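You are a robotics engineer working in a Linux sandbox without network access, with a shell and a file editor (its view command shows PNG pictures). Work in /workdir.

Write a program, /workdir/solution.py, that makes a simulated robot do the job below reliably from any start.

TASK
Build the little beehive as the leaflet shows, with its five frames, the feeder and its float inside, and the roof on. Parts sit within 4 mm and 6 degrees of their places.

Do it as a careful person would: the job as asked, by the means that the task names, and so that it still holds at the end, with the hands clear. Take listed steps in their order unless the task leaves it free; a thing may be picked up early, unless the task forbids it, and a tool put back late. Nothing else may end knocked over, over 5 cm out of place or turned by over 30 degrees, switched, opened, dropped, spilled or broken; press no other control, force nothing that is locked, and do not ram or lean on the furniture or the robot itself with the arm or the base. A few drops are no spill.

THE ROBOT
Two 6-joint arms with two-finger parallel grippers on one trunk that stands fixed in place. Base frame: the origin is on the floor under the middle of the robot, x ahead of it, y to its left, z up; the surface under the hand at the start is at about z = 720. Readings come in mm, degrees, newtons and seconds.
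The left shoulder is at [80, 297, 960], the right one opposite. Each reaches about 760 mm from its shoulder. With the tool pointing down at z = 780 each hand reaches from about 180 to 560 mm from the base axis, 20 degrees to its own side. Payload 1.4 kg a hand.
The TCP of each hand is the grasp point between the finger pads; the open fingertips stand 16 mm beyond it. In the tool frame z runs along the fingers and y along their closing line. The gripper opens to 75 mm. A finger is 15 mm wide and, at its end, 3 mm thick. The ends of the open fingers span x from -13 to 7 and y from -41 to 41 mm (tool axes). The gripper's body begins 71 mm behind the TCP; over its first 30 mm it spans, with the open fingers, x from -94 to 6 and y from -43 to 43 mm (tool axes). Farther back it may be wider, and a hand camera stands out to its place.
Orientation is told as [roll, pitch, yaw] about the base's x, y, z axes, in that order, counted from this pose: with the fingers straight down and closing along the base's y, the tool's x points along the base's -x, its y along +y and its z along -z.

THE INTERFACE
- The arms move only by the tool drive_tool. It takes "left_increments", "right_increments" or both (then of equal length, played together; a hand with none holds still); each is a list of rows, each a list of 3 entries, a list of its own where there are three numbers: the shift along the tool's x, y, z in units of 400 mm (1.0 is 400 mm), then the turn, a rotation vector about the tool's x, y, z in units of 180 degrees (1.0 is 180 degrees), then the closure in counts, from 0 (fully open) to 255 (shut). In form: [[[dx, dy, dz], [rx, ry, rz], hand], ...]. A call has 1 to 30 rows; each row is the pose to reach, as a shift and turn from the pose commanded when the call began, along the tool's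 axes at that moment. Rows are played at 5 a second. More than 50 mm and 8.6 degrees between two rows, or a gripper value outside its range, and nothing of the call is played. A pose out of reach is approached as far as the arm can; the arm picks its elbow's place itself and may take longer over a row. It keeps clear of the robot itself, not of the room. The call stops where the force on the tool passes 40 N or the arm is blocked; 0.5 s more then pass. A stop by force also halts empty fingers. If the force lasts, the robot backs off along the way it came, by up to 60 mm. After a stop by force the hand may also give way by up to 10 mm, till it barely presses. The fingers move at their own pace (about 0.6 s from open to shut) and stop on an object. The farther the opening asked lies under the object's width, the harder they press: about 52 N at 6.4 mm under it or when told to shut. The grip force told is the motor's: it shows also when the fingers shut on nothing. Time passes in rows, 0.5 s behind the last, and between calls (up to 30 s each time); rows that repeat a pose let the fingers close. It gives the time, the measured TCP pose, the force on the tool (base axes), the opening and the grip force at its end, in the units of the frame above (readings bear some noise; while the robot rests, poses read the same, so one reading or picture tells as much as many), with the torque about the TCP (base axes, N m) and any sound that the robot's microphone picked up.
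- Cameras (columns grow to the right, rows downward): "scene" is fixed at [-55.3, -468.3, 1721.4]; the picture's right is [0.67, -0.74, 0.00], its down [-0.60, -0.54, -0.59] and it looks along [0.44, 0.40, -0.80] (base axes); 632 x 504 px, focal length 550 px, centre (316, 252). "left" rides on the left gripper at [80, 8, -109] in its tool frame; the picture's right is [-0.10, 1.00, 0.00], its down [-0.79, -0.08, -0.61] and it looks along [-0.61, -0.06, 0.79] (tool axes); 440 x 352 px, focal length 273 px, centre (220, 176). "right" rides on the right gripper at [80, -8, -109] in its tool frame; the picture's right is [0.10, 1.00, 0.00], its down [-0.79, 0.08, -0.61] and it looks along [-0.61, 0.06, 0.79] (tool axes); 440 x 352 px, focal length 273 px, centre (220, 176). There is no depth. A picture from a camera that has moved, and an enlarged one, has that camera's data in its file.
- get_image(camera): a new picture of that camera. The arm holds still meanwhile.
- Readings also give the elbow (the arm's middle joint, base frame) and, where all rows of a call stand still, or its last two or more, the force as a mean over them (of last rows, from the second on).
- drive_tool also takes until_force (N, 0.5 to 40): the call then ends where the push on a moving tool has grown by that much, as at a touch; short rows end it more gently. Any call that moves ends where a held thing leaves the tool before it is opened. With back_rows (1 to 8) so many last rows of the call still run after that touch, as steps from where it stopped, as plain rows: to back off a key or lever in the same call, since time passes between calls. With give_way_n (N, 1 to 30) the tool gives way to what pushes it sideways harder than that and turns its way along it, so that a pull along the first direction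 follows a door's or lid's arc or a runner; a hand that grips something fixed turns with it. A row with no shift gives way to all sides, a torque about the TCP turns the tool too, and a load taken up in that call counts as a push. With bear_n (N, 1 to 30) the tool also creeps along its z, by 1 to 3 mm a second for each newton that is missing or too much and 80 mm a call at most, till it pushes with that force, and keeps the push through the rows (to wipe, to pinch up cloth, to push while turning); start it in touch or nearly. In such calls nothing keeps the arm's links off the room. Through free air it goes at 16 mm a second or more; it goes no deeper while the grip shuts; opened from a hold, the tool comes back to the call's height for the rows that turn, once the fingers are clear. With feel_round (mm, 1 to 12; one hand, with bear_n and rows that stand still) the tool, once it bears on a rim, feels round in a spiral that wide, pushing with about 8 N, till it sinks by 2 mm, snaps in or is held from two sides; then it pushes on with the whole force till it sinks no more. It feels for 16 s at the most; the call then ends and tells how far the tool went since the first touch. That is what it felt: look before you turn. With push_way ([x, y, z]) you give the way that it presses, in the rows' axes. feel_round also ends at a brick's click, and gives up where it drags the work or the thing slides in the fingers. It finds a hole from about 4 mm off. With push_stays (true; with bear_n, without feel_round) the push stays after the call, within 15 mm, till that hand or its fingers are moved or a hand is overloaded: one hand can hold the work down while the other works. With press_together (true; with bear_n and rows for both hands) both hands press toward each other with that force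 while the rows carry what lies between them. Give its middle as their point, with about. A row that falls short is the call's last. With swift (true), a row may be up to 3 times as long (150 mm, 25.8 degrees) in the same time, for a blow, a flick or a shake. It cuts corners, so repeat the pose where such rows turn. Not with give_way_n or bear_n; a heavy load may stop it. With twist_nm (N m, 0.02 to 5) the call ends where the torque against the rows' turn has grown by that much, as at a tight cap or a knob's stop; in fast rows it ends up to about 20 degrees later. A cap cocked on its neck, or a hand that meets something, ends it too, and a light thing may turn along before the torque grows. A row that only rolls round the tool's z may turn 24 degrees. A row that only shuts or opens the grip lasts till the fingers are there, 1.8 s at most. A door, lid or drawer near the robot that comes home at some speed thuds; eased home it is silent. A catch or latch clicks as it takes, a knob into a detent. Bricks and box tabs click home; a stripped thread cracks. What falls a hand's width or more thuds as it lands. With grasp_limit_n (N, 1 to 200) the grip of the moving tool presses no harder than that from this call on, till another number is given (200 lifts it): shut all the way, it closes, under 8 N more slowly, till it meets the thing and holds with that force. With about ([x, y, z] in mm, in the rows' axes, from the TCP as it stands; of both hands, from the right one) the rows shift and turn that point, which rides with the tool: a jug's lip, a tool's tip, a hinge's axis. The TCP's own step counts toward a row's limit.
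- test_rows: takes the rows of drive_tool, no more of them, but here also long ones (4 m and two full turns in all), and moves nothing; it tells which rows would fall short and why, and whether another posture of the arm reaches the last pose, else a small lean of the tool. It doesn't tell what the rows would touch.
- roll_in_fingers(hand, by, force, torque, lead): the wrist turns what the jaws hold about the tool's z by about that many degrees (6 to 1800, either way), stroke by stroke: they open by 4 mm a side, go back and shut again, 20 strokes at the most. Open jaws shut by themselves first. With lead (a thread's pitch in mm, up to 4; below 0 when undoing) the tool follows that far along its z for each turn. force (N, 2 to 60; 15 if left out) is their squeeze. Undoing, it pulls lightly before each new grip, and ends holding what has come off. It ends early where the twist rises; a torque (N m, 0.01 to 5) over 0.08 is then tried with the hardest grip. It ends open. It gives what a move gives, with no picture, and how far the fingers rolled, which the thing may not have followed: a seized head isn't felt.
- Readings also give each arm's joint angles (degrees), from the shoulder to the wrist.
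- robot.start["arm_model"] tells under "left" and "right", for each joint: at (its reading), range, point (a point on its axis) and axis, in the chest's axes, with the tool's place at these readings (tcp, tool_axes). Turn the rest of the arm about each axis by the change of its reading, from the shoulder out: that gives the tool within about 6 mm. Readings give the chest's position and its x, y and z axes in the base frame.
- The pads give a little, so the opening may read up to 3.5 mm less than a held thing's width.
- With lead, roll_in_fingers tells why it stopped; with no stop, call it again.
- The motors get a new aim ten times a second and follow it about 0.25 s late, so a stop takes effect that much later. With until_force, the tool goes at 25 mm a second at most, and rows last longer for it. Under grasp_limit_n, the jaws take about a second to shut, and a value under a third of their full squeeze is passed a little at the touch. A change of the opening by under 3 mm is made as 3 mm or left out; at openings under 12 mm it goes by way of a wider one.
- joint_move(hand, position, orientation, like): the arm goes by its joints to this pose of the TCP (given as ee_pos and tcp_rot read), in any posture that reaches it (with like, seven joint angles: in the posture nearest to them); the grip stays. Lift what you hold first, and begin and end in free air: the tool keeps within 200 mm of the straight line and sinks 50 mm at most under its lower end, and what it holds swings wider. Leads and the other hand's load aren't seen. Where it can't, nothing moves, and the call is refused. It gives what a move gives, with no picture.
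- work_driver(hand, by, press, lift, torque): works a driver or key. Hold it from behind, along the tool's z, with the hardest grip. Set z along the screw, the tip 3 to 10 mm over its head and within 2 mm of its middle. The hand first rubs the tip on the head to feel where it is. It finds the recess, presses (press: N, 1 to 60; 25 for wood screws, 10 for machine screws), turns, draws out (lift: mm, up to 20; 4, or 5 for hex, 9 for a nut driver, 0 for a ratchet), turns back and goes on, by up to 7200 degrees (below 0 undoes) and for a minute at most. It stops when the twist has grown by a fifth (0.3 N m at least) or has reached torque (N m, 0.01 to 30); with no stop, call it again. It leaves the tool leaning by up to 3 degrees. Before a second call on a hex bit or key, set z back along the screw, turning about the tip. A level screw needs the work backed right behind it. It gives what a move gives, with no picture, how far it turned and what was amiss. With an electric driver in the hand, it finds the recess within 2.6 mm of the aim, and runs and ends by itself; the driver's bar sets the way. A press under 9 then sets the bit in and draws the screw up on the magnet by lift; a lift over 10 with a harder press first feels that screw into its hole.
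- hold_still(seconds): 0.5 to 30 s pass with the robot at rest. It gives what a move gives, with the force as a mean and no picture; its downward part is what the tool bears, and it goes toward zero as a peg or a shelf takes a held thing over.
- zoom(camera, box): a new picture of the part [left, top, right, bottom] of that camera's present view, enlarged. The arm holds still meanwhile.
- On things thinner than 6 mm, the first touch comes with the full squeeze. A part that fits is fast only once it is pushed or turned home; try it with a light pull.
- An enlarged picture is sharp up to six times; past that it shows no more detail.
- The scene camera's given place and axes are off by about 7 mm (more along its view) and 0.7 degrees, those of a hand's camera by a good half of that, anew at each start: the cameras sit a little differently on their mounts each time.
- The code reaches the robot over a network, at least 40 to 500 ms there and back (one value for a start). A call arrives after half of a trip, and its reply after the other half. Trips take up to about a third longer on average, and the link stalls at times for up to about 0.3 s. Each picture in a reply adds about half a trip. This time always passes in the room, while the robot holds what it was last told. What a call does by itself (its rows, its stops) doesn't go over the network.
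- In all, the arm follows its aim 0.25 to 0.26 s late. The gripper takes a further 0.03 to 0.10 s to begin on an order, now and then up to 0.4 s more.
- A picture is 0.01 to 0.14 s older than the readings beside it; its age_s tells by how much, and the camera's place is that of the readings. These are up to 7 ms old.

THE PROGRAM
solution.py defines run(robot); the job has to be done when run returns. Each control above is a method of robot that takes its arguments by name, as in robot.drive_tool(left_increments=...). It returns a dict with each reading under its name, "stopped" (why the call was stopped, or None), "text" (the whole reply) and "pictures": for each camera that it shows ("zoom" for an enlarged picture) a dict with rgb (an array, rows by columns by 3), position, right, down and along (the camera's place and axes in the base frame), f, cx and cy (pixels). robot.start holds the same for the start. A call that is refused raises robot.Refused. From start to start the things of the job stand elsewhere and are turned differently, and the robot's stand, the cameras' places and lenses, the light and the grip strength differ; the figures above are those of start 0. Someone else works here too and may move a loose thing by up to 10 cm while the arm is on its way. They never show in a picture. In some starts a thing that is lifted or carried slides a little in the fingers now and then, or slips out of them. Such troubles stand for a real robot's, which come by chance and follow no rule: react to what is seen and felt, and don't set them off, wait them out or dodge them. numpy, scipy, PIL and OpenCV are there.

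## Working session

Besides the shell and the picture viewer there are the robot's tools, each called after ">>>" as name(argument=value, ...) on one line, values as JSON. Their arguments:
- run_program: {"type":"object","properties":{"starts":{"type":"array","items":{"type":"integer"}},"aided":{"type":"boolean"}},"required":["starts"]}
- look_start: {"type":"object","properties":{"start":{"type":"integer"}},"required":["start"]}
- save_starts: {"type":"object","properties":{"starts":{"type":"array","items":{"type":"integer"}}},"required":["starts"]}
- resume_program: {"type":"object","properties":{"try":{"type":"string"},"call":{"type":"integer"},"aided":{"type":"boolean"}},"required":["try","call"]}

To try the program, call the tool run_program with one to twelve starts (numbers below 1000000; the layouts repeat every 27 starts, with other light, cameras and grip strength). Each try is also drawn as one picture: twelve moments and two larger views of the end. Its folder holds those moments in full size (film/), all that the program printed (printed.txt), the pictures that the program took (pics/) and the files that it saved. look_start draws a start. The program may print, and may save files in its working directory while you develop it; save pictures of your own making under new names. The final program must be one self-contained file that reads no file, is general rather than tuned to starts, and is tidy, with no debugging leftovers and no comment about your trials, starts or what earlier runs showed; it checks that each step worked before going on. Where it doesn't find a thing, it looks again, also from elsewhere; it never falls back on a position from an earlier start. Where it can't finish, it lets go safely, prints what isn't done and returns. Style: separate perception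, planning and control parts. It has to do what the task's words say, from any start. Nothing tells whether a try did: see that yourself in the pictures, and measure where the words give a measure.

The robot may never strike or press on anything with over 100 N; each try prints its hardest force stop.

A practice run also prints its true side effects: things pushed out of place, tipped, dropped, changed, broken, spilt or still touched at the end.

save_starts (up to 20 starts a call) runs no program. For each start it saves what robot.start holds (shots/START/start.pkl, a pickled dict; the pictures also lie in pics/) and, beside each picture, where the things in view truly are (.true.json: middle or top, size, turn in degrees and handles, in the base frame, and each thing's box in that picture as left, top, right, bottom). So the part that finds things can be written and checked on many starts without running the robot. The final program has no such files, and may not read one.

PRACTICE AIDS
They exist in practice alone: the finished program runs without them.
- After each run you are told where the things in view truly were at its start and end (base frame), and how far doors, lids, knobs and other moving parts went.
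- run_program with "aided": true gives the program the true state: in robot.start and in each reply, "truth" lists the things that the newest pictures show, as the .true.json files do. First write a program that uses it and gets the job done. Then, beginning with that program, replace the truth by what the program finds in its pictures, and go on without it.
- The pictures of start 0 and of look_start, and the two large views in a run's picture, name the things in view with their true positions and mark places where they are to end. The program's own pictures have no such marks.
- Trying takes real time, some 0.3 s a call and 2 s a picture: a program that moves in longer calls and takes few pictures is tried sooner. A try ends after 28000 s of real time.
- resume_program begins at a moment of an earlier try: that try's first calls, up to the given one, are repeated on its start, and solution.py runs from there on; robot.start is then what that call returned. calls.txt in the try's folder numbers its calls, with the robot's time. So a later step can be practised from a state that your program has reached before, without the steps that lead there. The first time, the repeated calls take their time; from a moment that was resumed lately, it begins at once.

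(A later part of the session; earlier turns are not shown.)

```bash
cd /workdir; ls; wc -l src/*.py
```

```text
bak
dev
pics
runs
shots
solution.py
src
start0
tools_montage.py
v
   164 src/m1_base.py
   231 src/m2_shapes.py
   247 src/m3_belief.py
   290 src/m4_track.py
   274 src/m5_search.py
   175 src/m5b_fallen.py
   195 src/m6_plan.py
   222 src/m7_steps.py
   232 src/m8_site.py
   104 src/m8b_rescue.py
   163 src/m9_hand.py
   144 src/ma_scout.py
   318 src/mb_handle.py
   446 src/mc_build.py
  3205 total
```

```bash
cd /workdir; cat src/mc_build.py
```

```text
from mb_handle import *

# ======================================================================================
# Control 4: the job
# ======================================================================================


class Builder:
    def __init__(self, robot):
        self.belief = Belief(robot.start)
        self.eyes = Eyes(robot, self.belief)
        self.hands = {side: Hand(robot, self.belief, side) for side in SIDES}
        self.scout = Scout(self.belief, self.eyes, self.hands)
        self.handler = Handler(self.belief, self.eyes, self.scout)
        self.things, self.floor = self.belief.things, self.belief.things["floor"]
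        self.placed = {}  # for each part in the hive: its place, the way round that it was set in
        self.homes = {}  # for each part taken: its parent and local pose when it last stood outside the hive
        self.failed = []  # the transfers that came to nothing in this step
        self.shunned = {step.name: [] for step in STEPS}

    # ---- setting a part in

    def target(self, step, pose):
        """Where a pose of the plan (hive axes) truly lies, given how the guides of this step sit in the hive."""
        if not step.guides:
            return self.floor.pose @ pose
        plans = np.array([self.placed[name] for name in step.guides])
        actual = [inv(self.floor.pose) @ self.things[name].pose @ inv(plan) for name, plan in zip(step.guides, plans)]
        if len(actual) == 1:
            guided = actual[0] @ pose
        else:
            lugs = np.array([[pose[0, 3], plan[1, 3], pose[2, 3]] for plan in plans])
            back, front = (moved(T, lug) - lug for T, lug in zip(actual, lugs))
            skew = np.arctan2(front[0] - back[0], lugs[0, 1] - lugs[1, 1]) / DEG
            guided = shift(*(back + front) * (0.5, 0, 0.5)) @ pose @ turn("z", skew)
        return self.floor.pose @ shift(*np.clip((pose - guided)[:2, 3], -step.leeway, step.leeway)) @ guided

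    def offset(self, step):
        """How far (mm, degrees) a part is from its place."""
        thing = self.things[step.name]
        if step.name not in self.placed or thing.lost or self.floor not in thing.line:
            return np.inf, np.inf
        place, middle = self.floor.pose @ self.placed[step.name], shift(*thing.shape.middle)
        if step.name == "cork":
            return gap(place @ middle, thing.pose @ middle)[0], np.arccos(min(thing.pose[2, 2], 1)) / DEG
        distance, angle = gap(place @ middle, thing.pose @ middle)
        return distance, angle - 4 * (KIND[step.name] == "runner")  # a runner that leans is righted before the frames go in

    def unsettle(self, share):
        """The parts in the hive may have shifted by this share of their play, and the long walls with all that hangs between them."""
        parts = [self.things[name] for name in self.placed if self.floor in self.things[name].line]
        for part in parts:
            self.belief.loosen(part, share * spread(*PLAY[KIND[part.name]]))
        sliding = [part for part in parts if KIND[part.name] in ("back wall", "front wall", "frame", "feeder")]
        self.belief.loosen_alike(sliding, share * self.floor.pose[:3, 0])

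    def plan(self, step):
        thing = self.things[step.name]
        spins = step.spins
        if self.floor in thing.line:
            spins = np.array([min(spins, key=lambda spin: gap(self.floor.pose @ step.entry @ spin, thing.pose)[1])])
        plan = plan_transfer(self.belief, thing, step.grips, self.floor.pose @ step.entry @ spins, np.zeros(len(spins)), step.stroke, self.failed)
        return plan, plan and spins[plan.target]

    def take(self, thing, plan, stage=None):
        """Has the other hand make way, and takes a thing as planned."""
        keep_off = room_for(plan.side, plan.way[::max(1, len(plan.way) // 8)] + plan.way[-1:], thing, plan.held)
        self.handler.clear_for(plan.side, keep_off, stage)
        if self.floor not in thing.line:
            self.homes[thing] = thing.parent, thing.local
        self.failed.append(plan)
        try:
            self.handler.take(self.hands[plan.side], thing, plan)
        except Missed:
            self.look_again(self.hands[plan.side], thing)
            raise
        if stage is not None and self.handler.watcher is None:
            self.handler.clear_for(plan.side, keep_off, stage)

    def right_block(self, hand):
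        """Pushes the top of the leaning block toward the wall with the shut fingertips, so that it drops home."""
        tips = inv(self.floor.pose) @ hand.pose @ shift(0, 0, 16)

        def at(y, z):
            return self.floor.pose @ shift(-tips[0, 3], y - tips[1, 3], z - tips[2, 3]) @ tips @ shift(0, 0, -16)

        hand.grip(0)
        hand.move((at(-115, 62), hand.SLOW))
        hand.learn(0.7)
        hand.move((at(-115, 60), hand.SLOW), (at(-113, 42), hand.SLOW), (at(-99, 42), hand.CREEP), (at(-108, 44), hand.CREEP),
                  (at(-112, 85), hand.SLOW), jolt=0.1)

    def leans(self, step, cameras, in_doubt):
        """Whether pictures show a runner leaning away from its wall, as far as its slot lets it."""
        runner = self.things[step.name]
        upright = inv(runner.parent.pose) @ self.target(step, self.placed[step.name])
        upright[0, 3] = runner.local[0, 3]
        leaning = upright @ turn("x", 5.5 * np.sign(step.place[1, 3] * self.placed[step.name][1, 1]))
        guesses = [(runner.parent, pose, spread(*PLAY["runner"])) for pose in (upright, leaning)[::-1 if in_doubt else 1]]
        self.eyes.choose([self.eyes.take(camera, surrounds(runner, 35)) for camera in cameras], runner, guesses)
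        log("lean", step.name, "%.1f" % gap(upright, runner.local)[1])
        return gap(upright, runner.local)[1] > 2.8

    def right_runner(self, step):
        """Pushes a leaning runner upright with the shut fingertips."""
        runner, cameras = self.things[step.name], (*SIDES, "scene")
        for attempt in range(3):
            if not self.leans(step, cameras, in_doubt=attempt == 0):
                return
            options = [(cost - ease(slack), side, grip) for side, *free in grasps_at_hand(self.belief, runner, BESIDE_RUNNER)
                       for grip, slack, cost in zip(*free)]
            if not options:
                return
            _, side, grip = min(options)
            hand, tool, cameras = self.hands[side], BESIDE_RUNNER.held[grip], (side, "scene")
            self.handler.clear_for(side, ())
            self.handler.reach(hand, runner, tool, BESIDE_RUNNER)
            pushed = self.target(step, self.placed[step.name]) @ shift(0, -np.sign(tool[1, 3]) * RUNNER_GAP, 0) @ tool
            hand.move((pushed, (1.5, 1.5)), (pushed, hand.CREEP), (lifted(runner.pose @ tool, 3), hand.CREEP), (lifted(pushed, HOVER), hand.SLOW))

    def creep(self, step):
        """How far a step's guides have crept from their places (hive axes)."""
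        crept = [(inv(self.floor.pose) @ self.things[name].pose - self.placed[name])[:3, 3] for name in step.guides]
        return step.loose * np.sum(crept, axis=0) / max(len(crept), 1)

    def centre_guides(self, hand, step, berth):
        """Draws a step's guides back to their places by the held part that sits in them."""
        way = -self.creep(step) / np.linalg.norm(self.creep(step))
        for _ in range(4):
            raised = lifted(berth.entry(), 2.5) @ inv(hand.load.local)
            hand.move((shift(*self.floor.pose[:3, :3] @ (way - self.creep(step))) @ raised, hand.CREEP), jolt=0.1)
            hand.learn(0.7)
            self.unsettle(0.7)
            self.handler.look(hand, berth, 0.1)
            log("crept", self.creep(step), tw(inv(self.floor.pose @ step.place) @ hand.load.pose))
            if way @ self.creep(step) > -0.7:
                break
        self.handler.align(hand, berth, 1, 1.2)
        self.handler.seat(hand, berth)

    def check_place(self, hand, step, released):
        """Looks whether a part has come to rest in its seat, or where it was let go (hive axes)."""
        thing, play = self.things[step.name], spread(*PLAY[KIND[step.name]])
        parent = self.things[step.guides[0]] if len(step.guides) == 1 and step.name != "roof" else self.floor
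        seat = self.target(step, self.placed[step.name])
        seat = seat @ step_within(twist_of(inv(seat) @ self.floor.pose @ released), play)
        self.eyes.loosen(self.floor, 0.1)
        self.unsettle(0.4)
        self.handler.refind(hand, thing, [(parent, inv(parent.pose) @ seat, play), (self.floor, released, spread(2, 3))], step.name == "float")
        log("placed", tw(inv(self.floor.pose @ self.placed[step.name]) @ thing.pose))

    def install(self, step):
        thing = self.things[step.name]
        plan, spin = self.plan(step)
        if plan is None:
            self.shunned[step.name].append(self.floor.pose)
            raise NoWay(f"no way to bring the {step.name} to its place")
        self.unsettle(0.4)
        log("plan", step.name, plan.side, plan.grip)
        hand = self.hands[plan.side]
        berth = Berth(self.floor, lambda: self.target(step, step.entry) @ spin, step.stroke, step.rims, step.entry is step.place)
        moments = [lifted(berth.entry(), rim) for rim, _ in step.rims[:1]] + [berth.entry()]
        self.take(thing, plan, Stage(self.belief, plan.side, thing, plan.held, moments, step.grips.width))
        self.handler.set_down(hand, berth)
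        if np.abs(self.creep(step)).max() > 1.4:
            self.centre_guides(hand, step, berth)
        if KIND[step.name] == "runner":
            self.handler.let_go(hand, self.floor, 11, shift(*-4.5 * np.sign(step.place[1, 3]) * self.floor.pose[:3, 1]))
        else:
            self.handler.let_go(hand, self.floor, 5 if step.name in ("entrance block", "float") else 10)
        self.placed[step.name], released = step.place @ spin, thing.local
        if step.name != "entrance block":
            return self.check_place(hand, step, released)
        for _ in range(3):
            self.right_block(hand)
            self.check_place(hand, step, released)
            if not 4 < self.offset(step)[1] < 35:
                return

    # ---- making room

    def is_easy(self, step, slack=6):
        plan = self.plan(step)[0]
        return plan is not None and self.belief.arms[plan.side].slack(np.array(plan.way[-2:])).min() > slack

    def would_be_easy(self, step, spot, site):
        """Whether a step would be easy with its part lying near this spot and the hive at this site."""
        thing, results = self.things[step.name], []
        before = thing.local, self.floor.local
        for error in (-4, 4):
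            thing.local, self.floor.local = spot @ shift(0, error), site
            results.append(all(results) and self.is_easy(step))
        thing.local, self.floor.local = before
        return all(results)

    def set_aside(self, step, path):
        """Takes a part out of the hive's path, if possible to a spot from which its step will be easy."""
        thing = self.things[step.name]
        spots, costs, handy = spots_aside(self.belief, step, path)
        suits = functools.cache(lambda k: handy[k] and self.would_be_easy(step, spots[k], path[-1]))
        for grips in rough_grips(self.belief, thing):
            transfer = functools.partial(plan_transfer, self.belief, thing, grips, spots, costs, HOVER, self.failed)
            plan = transfer(suits) or transfer()
            if plan is not None:
                break
        else:
            self.shunned[step.name].append(self.floor.pose)
            raise NoWay(f"no way to set the {step.name} aside")
        log("aside", step.name, plan.side, plan.grip, spots[plan.target][:2, 3])
        self.take(thing, plan)
        self.handler.set_on_bench(self.hands[plan.side], spots[plan.target], grips.opening - grips.width)
        self.failed.pop()

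    def slide(self, step, path):
        """Slides the hive along a path to a step's site, with a new grip wherever the arm's reach ends."""
        while len(path) > 1:
            plan = plan_slide(self.belief, path)
            if plan is None:
                self.shunned[step.name].append(path[-1])
                raise NoWay("no way to slide the hive")
            side, handle, grips, grasp, reach = plan
            hand = self.hands[side]
            self.handler.clear_for(side, ())
            self.handler.grasp(hand, handle, inv(handle.pose) @ self.floor.pose @ grasp, grips)
            grasp = inv(self.floor.pose) @ hand.pose
            through = hand.drag([T @ grasp for a, b in itertools.pairwise(path[:reach]) for T in between(a, b, 10, 5.5)])
            self.handler.stand(self.floor, hand.pose @ inv(grasp), 0.6)
            self.unsettle(1.0)
            hand.grip(grips.opening)
            hand.rise(HOVER)
            self.handler.sight(hand, self.floor)
            log("slid", handle.name, tw(inv(path[reach - 1]) @ self.floor.pose))
            if not through:
                raise Jammed("the hive has caught on something")
            path = path[reach - 1:]

    def prepare(self, steps):
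        """Moves the hive and small parts as needed for the first of these steps and those after it."""
        if steps[0].name in (STEPS[0].name, "crown board") or not self.is_easy(steps[0]):
            path, aside = Sites(self.belief, self.shunned).choose(steps)
            log("site", len(path), np.r_[path[-1][:2, 3], yaw_of(path[-1])], [a.name for a in aside])
            for step in steps:
                if self.things[step.name] in aside:
                    self.set_aside(step, path)
            self.slide(steps[0], path)
            for slack in (6, 0):  # one hand may have to pass the part on to the other
                if steps[0].name in ROUGH_GRIPS and not self.is_easy(steps[0], slack):
                    self.set_aside(steps[0], self.floor.pose[None])

    # ---- when something goes wrong

    def look_again(self, hand, thing):
        """Doubts the place of a part that the fingers have missed."""
        hand.rise(HOVER)
        hand.learn(1.0)
        if self.floor in thing.line:
            self.check_place(hand, STEP[thing.name], inv(self.floor.pose) @ thing.pose)
        else:
            self.belief.lose(thing, fallen=thing.name in SMALL)

    def stand_up(self, thing):
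        """Turns a part that has toppled back upright, a quarter turn at a time at the most."""
        for _ in range(7):
            if not isinstance(thing.shape, Toppled):
                return
            found = plan_turn(self.belief, thing, self.failed)
            if found is None:
                break
            plan, shape, T, spot = found
            log("turn", thing.name, plan.side, plan.grip, shape.bounds[1].round(), tw(spot))
            self.take(thing, plan)
            self.belief.reframe(thing, shape, T)
            self.homes[thing], thing.fallen = (None, spot), True
            self.handler.set_on_bench(self.hands[plan.side], spot, 22)
            self.failed.pop()
            self.scout.confirm(thing, plan.side)
            if thing.lost:
                self.scout.locate([thing])
        raise NoWay(f"no way to stand the {thing.name} up")

    def put_back(self, hand):
        """Returns the load to where it lay on the bench, or to its rack, by way of the other hand if need be."""
        thing = hand.load
        if thing.name in LOOSE:
            return self.handler.set_on_bench(hand, self.homes[thing][1], 14)
        slot = Slot(self.belief, thing)
        for _ in range(4):
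            grasp = inv(thing.local)
            seat = slot.seat_for(hand.side, grasp, hand.opening)
            if seat is not None:
                break
            giver, hand = hand, self.hands[other_side(hand.side)]
            self.handler.hand_over(giver, hand, slot)
        else:
            raise NoWay(f"no way to put the {thing.name} back")
        berth = Berth(slot.rack, lambda: slot.rack.pose @ seat, slot.stroke, [(slot.depth, 1)])
        moments = [berth.above(slot.depth), berth.entry()]
        way = between(hand.pose, lifted(moments[0] @ grasp, 100), 60, 30) + [pose @ grasp for pose in moments]
        self.handler.clear_for(hand.side, room_for(hand.side, way, thing, grasp), Stage(self.belief, hand.side, thing, grasp, moments, hand.opening))
        self.handler.set_down(hand, berth)
        self.handler.let_go(hand, slot.rack, 10)
        self.belief.loosen(thing, self.belief.IN_RACK)

    def rescue(self, thing):
        """Brings a part that has fallen back to its rack, unless it has come to rest in its slot or in its place."""
        step, slot = STEP[thing.name], Slot(self.belief, thing)
        for parent, seat in [(slot.rack, seat) for seat in slot.seats] + [(self.floor, place) for place in step.place @ step.spins]:
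            if (np.array(gap(parent.pose @ seat, thing.pose)) < (4, 4)).all():
                self.placed[thing.name] = seat
                return self.belief.attach(thing, parent)
        plan = plan_rescue(slot, self.failed)
        if plan is None:
            raise Lost(f"no way to take up the {thing.name} as it lies")
        log("NOTE rescue", thing.name, plan.side, plan.grips.width, plan.grips.opening, tw(plan.held))
        hand = self.hands[plan.side]
        self.handler.clear_for(plan.side, ())
        self.failed.append(plan)
        try:
            self.handler.hold(hand, thing, plan)
        except Missed:
            hand.move((plan.grips.back(hand.pose, HOVER), hand.SLOW))
            self.belief.lose(thing)
            raise
        hand.move((lifted(hand.pose, 10), hand.CREEP), jolt=0.1)
        hand.rise(HOVER)
        self.eyes.explain(self.handler.pictures(hand, thing), [thing])
        log("in hand", hand.opening, tw(inv(plan.held) @ inv(thing.local)))
        for other in self.belief.known():
            if other.parent and other.parent.name in RACKS and other.local[2, 2] < np.cos(2 * DEG):  # it rights itself, now that it is free
                self.belief.put(other, other.parent, SLOTS[other.name][1], spread(0.7, (2, 0.1, 0.1)))
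        self.put_back(hand)

    def find_dropped(self, hand):
        """Looks for the load that has slipped out: in its place or caught above it, back in its rack, or on the bench below."""
        thing, hand.load = hand.load, None
        step = STEP[thing.name]
        self.belief.attach(thing, None)
        hand.rise(20)
        spin = min(step.spins, key=lambda spin: gap(self.floor.pose @ step.place @ spin, thing.pose)[1])
        away = np.linalg.norm((thing.pose - self.floor.pose @ step.place)[:2, 3])
        guesses, dark = [], thing.name == "float" and away < 8
        if away < 130:
            self.placed[step.name] = step.place @ spin
            stops = [step.place] + [lifted(step.entry, rim) for rim, _ in step.rims or [(3, 0)]]
            guesses += [(self.floor, stop @ spin, spread(3, 3)) for stop in stops]
        if thing.name in SLOTS:
            rack, before = self.things[SLOTS[thing.name][0]], self.belief.snapshot()
            seat = min(Slot(self.belief, thing).seats, key=lambda seat: gap(rack.pose @ seat, thing.pose)[1])
            guesses += [(rack, seat @ shift(0, 0, abs(tilt)) @ turn("y", tilt), spread(3, 3)) for tilt in (0, 6, -6)]
            self.belief.put(thing, *guesses[0])
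            if not self.eyes.choose(self.handler.pictures(hand, thing, thorough=True), thing, guesses, 0.68)[0]:
                self.belief.restore(before)
                self.belief.lose(thing)
            log("NOTE refound", thing.name, thing.lost, thing.parent and thing.parent.name, tw(thing.local))
            return
        if thing.name not in SMALL:
            guesses += [(None, on_table(*thing.pose[:2, 3], yaw_of(thing.pose)), self.eyes.NUDGE + self.eyes.LEVEL)]
        if not guesses or isinstance(thing.shape, Toppled):
            return self.belief.lose(thing, fallen=True)
        self.belief.put(thing, *guesses[0])
        self.handler.refind(hand, thing, guesses, dark)
        log("NOTE refound", thing.name, thing.parent and thing.parent.name, tw(thing.local))

    def recover(self):
        """Leaves both hands empty and clear, and every part found and upright."""
        for hand in self.hands.values():
            if hand.load is None and hand.pose[2, 3] < TABLE + POST_TOP + 20:
                if hand.closure == 255 and hand.opening > 2:
                    hand.grip(hand.opening + 10)
                hand.rise(HOVER)
                hand.learn(1.0)
            if hand.load is not None and not hand.has_dropped:
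                with contextlib.suppress(Dropped):
                    self.put_back(hand)
            if hand.load is not None:
                self.find_dropped(hand)
        missing = [self.things[name] for name in LOOSE if self.things[name].lost]
        if missing:
            self.scout.locate(missing)
        for thing in map(self.things.get, SLOTS):
            if thing.lost:
                self.scout.trace(thing)
            if thing.parent is None:
                self.rescue(thing)
        for name in SMALL:
            self.stand_up(self.things[name])

    # ---- the steps in their order

    def do(self, step):
        """Sets a part in, again and again if need be, till it is seen to sit in its place."""
        self.failed, troubled = [], False
        for attempt in range(9):
            try:
                if troubled or self.things[step.name].lost:
                    self.recover()
                troubled, (distance, angle) = False, self.offset(step)
                if distance < (step.within if attempt < 3 else 3.8) and angle < 4.8:
                    return
                if attempt == 8 or (distance < 6 and self.plan(step)[0] is None):
                    break
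                if self.floor not in self.things[step.name].line:
                    self.prepare([later for later in STEPS[STEPS.index(step):] if self.floor not in self.things[later.name].line])
                if step.name == "frame 1":
                    for name in step.guides:
                        self.right_runner(STEP[name])
                self.install(step)
                self.failed.clear()
            except Lost:
                raise
            except Trouble as trouble:
                print(trouble)
                if isinstance(trouble, (Moved, Dropped, Blocked)):
                    del self.failed[-1:]
                self.scout.elbow_room += 20 * isinstance(trouble, Blocked)
                troubled = True
        distance, angle = self.offset(step)
        if distance > 6 or angle > 9:
            raise Trouble(f"the {step.name} isn't in its place")
        print(f"the {step.name} stays {distance:.1f} mm and {angle:.1f} degrees from its place")

    def build(self):
        self.scout.survey()
        for step in ORDER:
            self.do(step)

    def leave(self):
        """Leaves both hands empty and clear of the work, as far as that can be done."""
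        for side, hand in self.hands.items():
            try:
                if hand.load is not None:
                    self.handler.lay_down(hand)
                hand.rise(HOVER)
                self.scout.park(side)
            except Trouble as trouble:
                print(trouble)


def run(robot):
    builder = Builder(robot)
    try:
        builder.build()
        print("the hive is built; mm from their places:", ", ".join(f"{step.name}: {builder.offset(step)[0]:.1f}" for step in STEPS))
    except (Trouble, robot.Refused, np.linalg.LinAlgError) as trouble:
        print(f"giving up, {trouble}; not done:", ", ".join(step.name for step in STEPS if builder.offset(step)[0] > 4))
    builder.leave()
```

```bash
cd /workdir; cat src/m8b_rescue.py; cat src/m5b_fallen.py
```

```text
from m8_site import *

# ======================================================================================
# Planning 4: bringing a fallen part back to its rack. It is taken wherever the fingers
# get at it, and passed from hand to hand till it is held so that it goes into its slot.
# ======================================================================================


def top_spots(z, spacing):
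    return [shift(k * spacing, 0, z) for k in range(-2, 3)]


def end_spots(x, heights):
    return [shift(sign * x, 0, z) @ turn("y", 90 * sign) for sign in (-1, 1) for z in heights]


def face_spots(places, tips, z, faces=(-1, 1)):
    """Spots for fingers that come at a face, with their tips so far short of the part's middle plane."""
    return [shift(x, face * tips, z) @ turn("x", -90 * face) for x in places for face in faces]


# Where a kind of part can be held, and its width there; its top edge comes first.
HOLDS = {
    "end wall": [(10, top_spots(101, 26)), (10, end_spots(55, (20, 58, 95)))],
    "runner": [(3.8, top_spots(22, 30)), (3.8, end_spots(78, [10])), (30, face_spots((-60, -30, 30, 60), -2.2, 15))],
    "frame": [(14, top_spots(83, 27)), (20, end_spots(45, (20, 45, 68))), (7.5, face_spots((-64, 64), -3, 89.2))],
    "feeder": [(22, top_spots(80, 22)), (22, end_spots(42, (20, 45, 68))), (7.3, face_spots((-64, 64), -3, 89.2))],
}
HOLDS["back wall"] = HOLDS["front wall"] = [(10, top_spots(101, 40)), (10, end_spots(85, (20, 48))),
                                            (20, face_spots((-75, -40, 40, 75), 7.5, 77.9, [-1]))]


@functools.cache
def rescue_grips(kind, hold, margin, room):
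    """The grips at one of a kind's holds. A runner's thin edges would swivel in the corners of leaning fingers."""
    width, spots = HOLDS[kind][hold]
    return Grips(width, width + margin, spots, leans=(-5, 0, 5) if width == 30 else range(-45, 46, 15), slant=True, room=room)


class Slot:
    """A part's slot in its rack: the poses in which the part fits it, its depth, and the stroke that leads into it."""

    def __init__(self, belief, thing):
        name, local = SLOTS[thing.name]
        self.belief, self.thing, self.rack = belief, thing, belief.things[name]
        self.seats = local @ STEP[thing.name].spins
        self.depth = self.rack.shape.bounds[1, 2] - RACK_SEAT
        self.stroke = self.depth + 16

    def slack(self, side, grasps):
        """For each seat and grasp: the slack that an arm has on the way in."""
        return slack_at(self.belief.arms[side], (self.rack.pose @ self.seats)[:, None], grasps, self.stroke)

    def seat_for(self, side, grasp, width):
        """The seat (rack axes) at which a hand can best let the part go, or None."""
        space, slack = Space(self.belief, side, width + 10, ignore=[self.thing]).alone(), self.slack(side, grasp[None])[:, 0]
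        fitting = (k for k in np.argsort(-slack) if slack[k] > LEAST_SLACK and space.room(self.rack.pose @ self.seats[k] @ grasp, 3) > 0)
        return next((self.seats[k] for k in fitting), None)


def meeting_poses(shape):
    """Poses for a part in the free air between the two arms."""
    x, y, z, yaw, pitch, roll = (g.ravel() for g in np.meshgrid((340, 420), (-120, 0, 120), (970, 1040), range(0, 360, 15),
                                                                range(-40, 41, 20), range(-75, 76, 25)))
    poses = turn("z", yaw) @ turn("y", pitch) @ turn("x", roll)
    poses[:, :3, 3] = np.c_[x, y, z] - poses[:, :3, :3] @ shape.middle
    return poses


def plan_hand_over(slot, giver, grasp, width):
    """Where a hand with this grasp should offer a part, and the grips and the grip by which the other takes it; or None."""
    belief, thing, taker = slot.belief, slot.thing, other_side(giver)
    grips, poses = rescue_grips(KIND[thing.name], 0, 22, 1.5), meeting_poses(thing.shape)
    apart = np.array([clearance(moved(tool, hand_points(grips.opening)), hand_shapes(grasp, width + 16), 75) for tool in grips.held])
    giving = np.minimum(*(belief.arms[giver].slack(poses @ grasp @ shift(0, 0, -back)) for back in (0, HOVER)))
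    poses, giving = poses[giving > 6], giving[giving > 6]
    taking = np.minimum(*(belief.arms[taker].slack(poses[:, None] @ grips.held @ shift(0, 0, -back)) for back in (0, HOVER)))
    both, placing = np.minimum(giving[:, None], taking), slot.slack(taker, grips.held).max(0)
    merit = ease(both) + np.clip(placing, -4, 10) + apart / 6 - grips.costs
    merit[(both < 6) | (apart < Space.ARM_GAP + 10)] = -np.inf
    offering = Space(belief, giver, width, thing, grasp).alone()
    fetching = Space(belief, taker, grips.opening, ignore=[thing])
    for k, grip in zip(*np.unravel_index(np.argsort(-merit, axis=None)[:400], merit.shape)):
        fetching.other_arm = arm_shapes(giver, poses[k] @ grasp, width)
        if merit[k, grip] > -np.inf and offering.room(poses[k] @ grasp) > 30:
            if all(fetching.room(grips.back(poses[k] @ grips.held[grip], back)) > 10 for back in (0, HOVER)):
                return poses[k], grips, grip
    return None


def plan_rescue(slot, failed):
    """The best way to take a fallen part up, unlike the failed ways: roomy, and if possible straight to its slot; or None."""
    belief, thing, kind, options = slot.belief, slot.thing, KIND[slot.thing.name], []
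    for hold, (cost, margin, room) in itertools.product(range(len(HOLDS[kind])), ((0, 18, 1.5), (5, 10, -1), (16, 8, -3.5))):
        grips = rescue_grips(kind, hold, margin, room)
        for side, free, slack, costs in grasps_at_hand(belief, thing, grips):
            direct = np.clip(2 * slot.slack(side, grips.held[free]).max(0), 0, 12)
            off_middle = np.linalg.norm(grips.held[free, :3, 3] - thing.shape.middle, axis=1)
            merit = ease(np.minimum(slack, belief.arms[side].slack(lifted(thing.pose @ grips.held[free], HOVER)))) + direct - costs - off_middle / 25
            options += [(merit[k] - cost - repeats(failed, side, grips.open[grip]), side, grips, grip) for k, grip in enumerate(free)]
    for _, side, grips, grip in sorted(options, key=lambda option: -option[0])[:30]:
        if slot.seat_for(side, grips.held[grip], grips.width) is not None or plan_hand_over(slot, side, grips.held[grip], grips.width):
            return Transfer(side, grips, grip)
    return None
from m5_search import *

# ======================================================================================
# Perception 4: finding a part from a rack that has fallen and may lie or lean in any way.
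# Many poses at which it would rest on the known things are tried against a few pictures.
# ======================================================================================


def posed(poses, points):
    """Points, or a set of points for each pose, at each of many poses."""
    return points @ poses[:, :3, :3].transpose(0, 2, 1) + poses[:, None, :3, 3]


class Standpoint:
    """Where a camera stood for a picture, so that the picture can be used after the camera has moved on."""

    def __init__(self, camera):
        self.name, self.pose = camera.name, camera.pose

    @staticmethod
    def jacobian(size):
        return np.zeros((6, size))


class Aspects:
    """What shows of a shape from each of many sides: samples of its faces with their area, and of its edges with their length."""

    SAMPLES = 64

    def __init__(self, shape):
        rise, bearing = np.linspace(-1, 1, 300), 2.4 * np.arange(300)
        self.ways = np.c_[np.sqrt(1 - rise ** 2)[:, None] * np.c_[np.cos(bearing), np.sin(bearing)], rise]
        self.middle, radius = shape.middle, np.linalg.norm(shape.corners[0] - shape.middle)
        across = np.random.default_rng(0).uniform(-radius, radius, (3000, 2))
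        aloft, rows = shift(0, 0, 5000), []
        for way in self.ways:
            eye, rays = shape.middle + 600 * way, across @ linalg.null_space(way[None]).T - 600 * way
            depth, owner, material, _ = cast([(shape, aloft)], moved(aloft, eye), rays)
            hits = np.nonzero(owner == 0)[0]
            shown = np.nonzero(cast([(shape, aloft)], moved(aloft, eye), shape.points - eye)[0] > 0.998)[0]
            faces, edges = np.resize(hits, self.SAMPLES), shown[np.linspace(0, len(shown) - 1, self.SAMPLES).astype(int)]
            area, length = (2 * radius) ** 2 * len(hits) / len(rays), SAMPLE_STEP * np.linalg.norm(np.cross(shape.along[shown], way), axis=1).sum()
            rows.append((eye + depth[faces, None] * rays[faces], material[faces], area, shape.points[edges], shape.along[edges], length))
        self.faces, self.material, self.area, self.edges, self.along, self.length = (np.array(column) for column in zip(*rows))


class Clues:
    """What a picture shows beyond what the known things explain: each material's colour, and edges of eight directions."""

    BLURS = COARSE, MEDIUM, FINE = 9, 4, 1.5

    def __init__(self, picture, known, near):
        self.picture, pixels = picture, picture.pixels(1)
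        shapes = known + picture.robot
        self.depth, owner, material, side = (value.reshape(pixels.shape[:2]) for value in picture.cast(shapes, pixels.reshape(-1, 2)))
        telling = np.array([shape is not BACKDROP for shape, _ in shapes] + [True])[owner]
        colours, scale = picture.colours(pixels), picture.focal / picture.project(near)[1]

        def widened(image, mm):
            return cv2.dilate(np.float32(image), np.ones((1 + 2 * round(mm * scale),) * 2))

        def blurred(image, mm):
            return cv2.GaussianBlur(np.float32(image), (0, 0), mm * scale)

        alike = [likeness(colours, m) for m in MATERIAL.values()]
        explained = np.max([alike[m] * widened(material == m, 2) for m in np.unique(material)], axis=0)
        drawing = blurred(COLOUR[material, side] + 0.3 * (owner % 3)[..., None], 0.7 / scale)
        lines = [seen * (1 - 0.6 * widened(drawn, 2)) for seen, drawn in zip(self._lines(colours * [1.5, 1.5, 1]), self._lines(drawing))]
        self.hues = {mm: telling * np.array([blurred(np.log((image + 0.08) / (explained + 0.15)), mm / 2) for image in alike]) for mm in self.BLURS}
        self.lines = {mm: telling * np.array([blurred(widened(image, mm / 2), 0.6 * mm) - 0.4 for image in lines]) for mm in self.BLURS}

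    @staticmethod
    def _lines(colours):
        down, right = np.gradient(colours, axis=(0, 1))
        slopes = np.array([np.linalg.norm(np.cos(angle) * down - np.sin(angle) * right, axis=2) for angle in np.arange(8) * np.pi / 8])
        return np.clip((slopes - 2 * np.roll(slopes, 4, axis=0)) / 0.05, 0, 1)

    def _read(self, images, layers, uv, depth):
        """The mean value of these layers at each pose's samples; hidden samples count nothing."""
        u, v = np.moveaxis(np.clip(uv, 0, self.picture.size - 1).astype(int), -1, 0)
        return (images[layers, v, u] * (self.picture.inside(uv) & (depth < self.depth[v, u] + 5))).mean(1)

    def support(self, aspects, poses, blur):
        """How well the picture bears out a shape at each of these poses."""
        toward = self.picture.camera.pose[:3, 3] - posed(poses, aspects.middle[None])
        k = ((toward @ poses[:, :3, :3])[:, 0] @ aspects.ways.T).argmax(1)
        faces, edges, ahead = (self.picture.project(posed(poses, points))
                               for points in (aspects.faces[k], aspects.edges[k], aspects.edges[k] + aspects.along[k]))
        direction = np.round(np.arctan2(*(ahead[0] - edges[0]).T[::-1]).T * 8 / np.pi).astype(int) % 8
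        return (aspects.area[k] * self._read(self.hues[blur], aspects.material[k], *faces)
                + 12 * aspects.length[k] * self._read(self.lines[blur], direction, *edges))


class Tumble:
    """The search for a part that has fallen from about where it was last known."""

    CELL, CELLS = 2.0, 400

    def __init__(self, belief, thing, pictures, backdrop):
        self.belief, self.thing, self.pictures = belief, thing, pictures
        self.shape, self.near, self.yaw = thing.shape, thing.middle, yaw_of(thing.pose)
        self.aspects, self.chance = Aspects(thing.shape), np.random.default_rng(0)
        things = [other for other in belief.known() if other.shape is not PLATFORM]
        shapes = [(other.shape, other.pose) for other in things]
        self.clues = [Clues(picture, shapes + TRUNK[:1] + backdrop, np.r_[self.near[:2], TABLE + 40]) for picture in pictures]
        steps = self.CELL * (np.arange(self.CELLS) - self.CELLS / 2)
        rays = np.stack(np.meshgrid(steps, steps, [-1e6], indexing="ij"), -1).reshape(-1, 3) / 1e6
        depth, owner, _, _ = (value.reshape(self.CELLS, -1) for value in cast(shapes, self.near + 1e6 * UP, rays))
        tops, slotted = np.maximum(self.near[2] + 1e6 - depth, TABLE), np.array([other.name in RACKS for other in things] + [False])[owner]
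        self.grounds = cv2.erode(np.where(slotted, TABLE + RACK_SEAT, tops), np.ones((3, 3))), cv2.dilate(tops, np.ones((3, 3)))

    def _rested(self, poses):
        """The poses raised or lowered till they rest on something; the part may reach into a rack's slots."""
        points = posed(poses, self.shape.points[::len(self.shape.points) // 80])
        i, j = np.clip((points - self.near)[..., :2] / self.CELL + (self.CELLS + 1) / 2, 0, self.CELLS - 1).astype(int).transpose(2, 0, 1)
        poses[:, 2, 3] += np.clip(0, *((ground[i, j] - points[..., 2]).max(1) for ground in self.grounds))
        return poses

    def _seeds(self, count):
        """Poses at random: lying flat, leaning, or turned anyhow."""
        uniform, normal = (functools.partial(draw, size=count) for draw in (self.chance.uniform, self.chance.normal))
        flat, wild = uniform() < 0.3, uniform() < 0.15
        roll = np.where(flat, 90 * np.sign(normal()), np.where(wild, uniform(-180, 180), normal(0, 45)))
        poses = turn("z", self.yaw + normal(0, 20 + 70 * (flat | wild))) @ turn("y", ~flat * normal(0, 8 + 50 * wild)) @ turn("x", roll)
        poses[:, :3, 3] = self.near - poses[:, :3, :3] @ self.shape.middle + normal(0, [[55], [55], [200]], size=(3, count)).T
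        return self._rested(poses)

    def _shaken(self, poses, size):
        """The poses moved at random by about this many mm and degrees."""
        amounts = self.chance.normal(0, size, (6, len(poses))) * self.chance.integers(2, size=(6, len(poses)))
        pivots = posed(poses, self.chance.uniform(*self.shape.bounds, (len(poses), 1, 3)))
        change = turn("z", amounts[3]) @ turn("y", amounts[4]) @ turn("x", amounts[5])
        change[:, :3, 3] = (pivots - posed(change, pivots))[:, 0] + amounts[:3].T
        return self._rested(change @ poses)

    def _scores(self, poses, blur):
        return sum(clues.support(self.aspects, poses, blur) for clues in self.clues)

    def _climb(self, poses, blur, rounds, tries, kept):
        """Improves each pose by chance, and keeps so many of the best that are unlike each other."""
        for _ in range(rounds):
            trials = np.stack([poses] + [self._shaken(poses, blur * self.chance.uniform(0.2, 1.5)) for _ in range(tries)])
            scores = self._scores(trials.reshape(-1, 4, 4), blur).reshape(tries + 1, -1)
            poses = trials[scores.argmax(0), np.arange(len(poses))][np.argsort(-scores.max(0))]
        marks, chosen = posed(poses, self.shape.corners), []
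        for k, mark in enumerate(marks):
            if len(chosen) < kept and (np.abs(marks[chosen] - mark).max((1, 2)) > 5 + blur).all():
                chosen.append(k)
        return poses[chosen]

    def _guesses(self):
        """The likeliest few poses. A part looks much the same turned round or over, so that is tried too."""
        batches = (self._seeds(5000) for _ in range(12))
        poses = np.concatenate([seeds[np.argsort(-self._scores(seeds, Clues.COARSE))[:150]] for seeds in batches])
        for blur, rounds, tries, kept in ((Clues.COARSE, 8, 2, 300), (Clues.COARSE, 12, 6, 120), (Clues.MEDIUM, 20, 10, 12)):
            poses = self._climb(poses, blur, rounds, tries, kept)
        flips = shift(*self.shape.middle) @ turn("z", [[0], [180]]) @ turn("y", [0, 90, 180, 270]) @ shift(*-self.shape.middle)
        poses = self._climb(self._rested((poses[:, None, None] @ flips).reshape(-1, 4, 4)), Clues.MEDIUM, 30, 10, 25)
        return self._climb(poses, Clues.FINE, 50, 20, 10)

    def find(self, eyes):
        """Sets the part where its edges show best, and the parts beside it as it has made them lean; tells whether it shows."""
        thing, before, found = self.thing, self.belief.snapshot(), []
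        if eyes.choose(self.pictures, thing, [(None, pose, spread(2, 3)) for pose in self._guesses()], 0.56)[0]:
            for other in self.belief.known():
                if other.parent and other.parent.name in RACKS and other.shape.distance(moved(inv(other.pose) @ thing.pose, thing.shape.points)).min() < 12:
                    leaning = [other.local] + [SLOTS[other.name][1] @ shift(0, 0, 2) @ turn("x", lean) for lean in (-11, 11)]
                    eyes.choose(self.pictures, other, [(other.parent, pose, spread(0.7, (2, 0.3, 0.3))) for pose in leaning])
                    found.append((other, other.parent, other.local, spread(0.7, (1, 0.3, 0.3))))
            upturned = KIND[thing.name] == "end wall" and thing.local[2, 2] < 0
            found.append((thing, None, thing.local @ shift(0, 0, upturned * WALL_HEIGHT) @ turn("x", upturned * 180), spread(1.2, 1.2)))
        self.belief.restore(before)  # the pictures have been counted once already
        for place in found:
            self.belief.put(*place)
        return bool(found)
```

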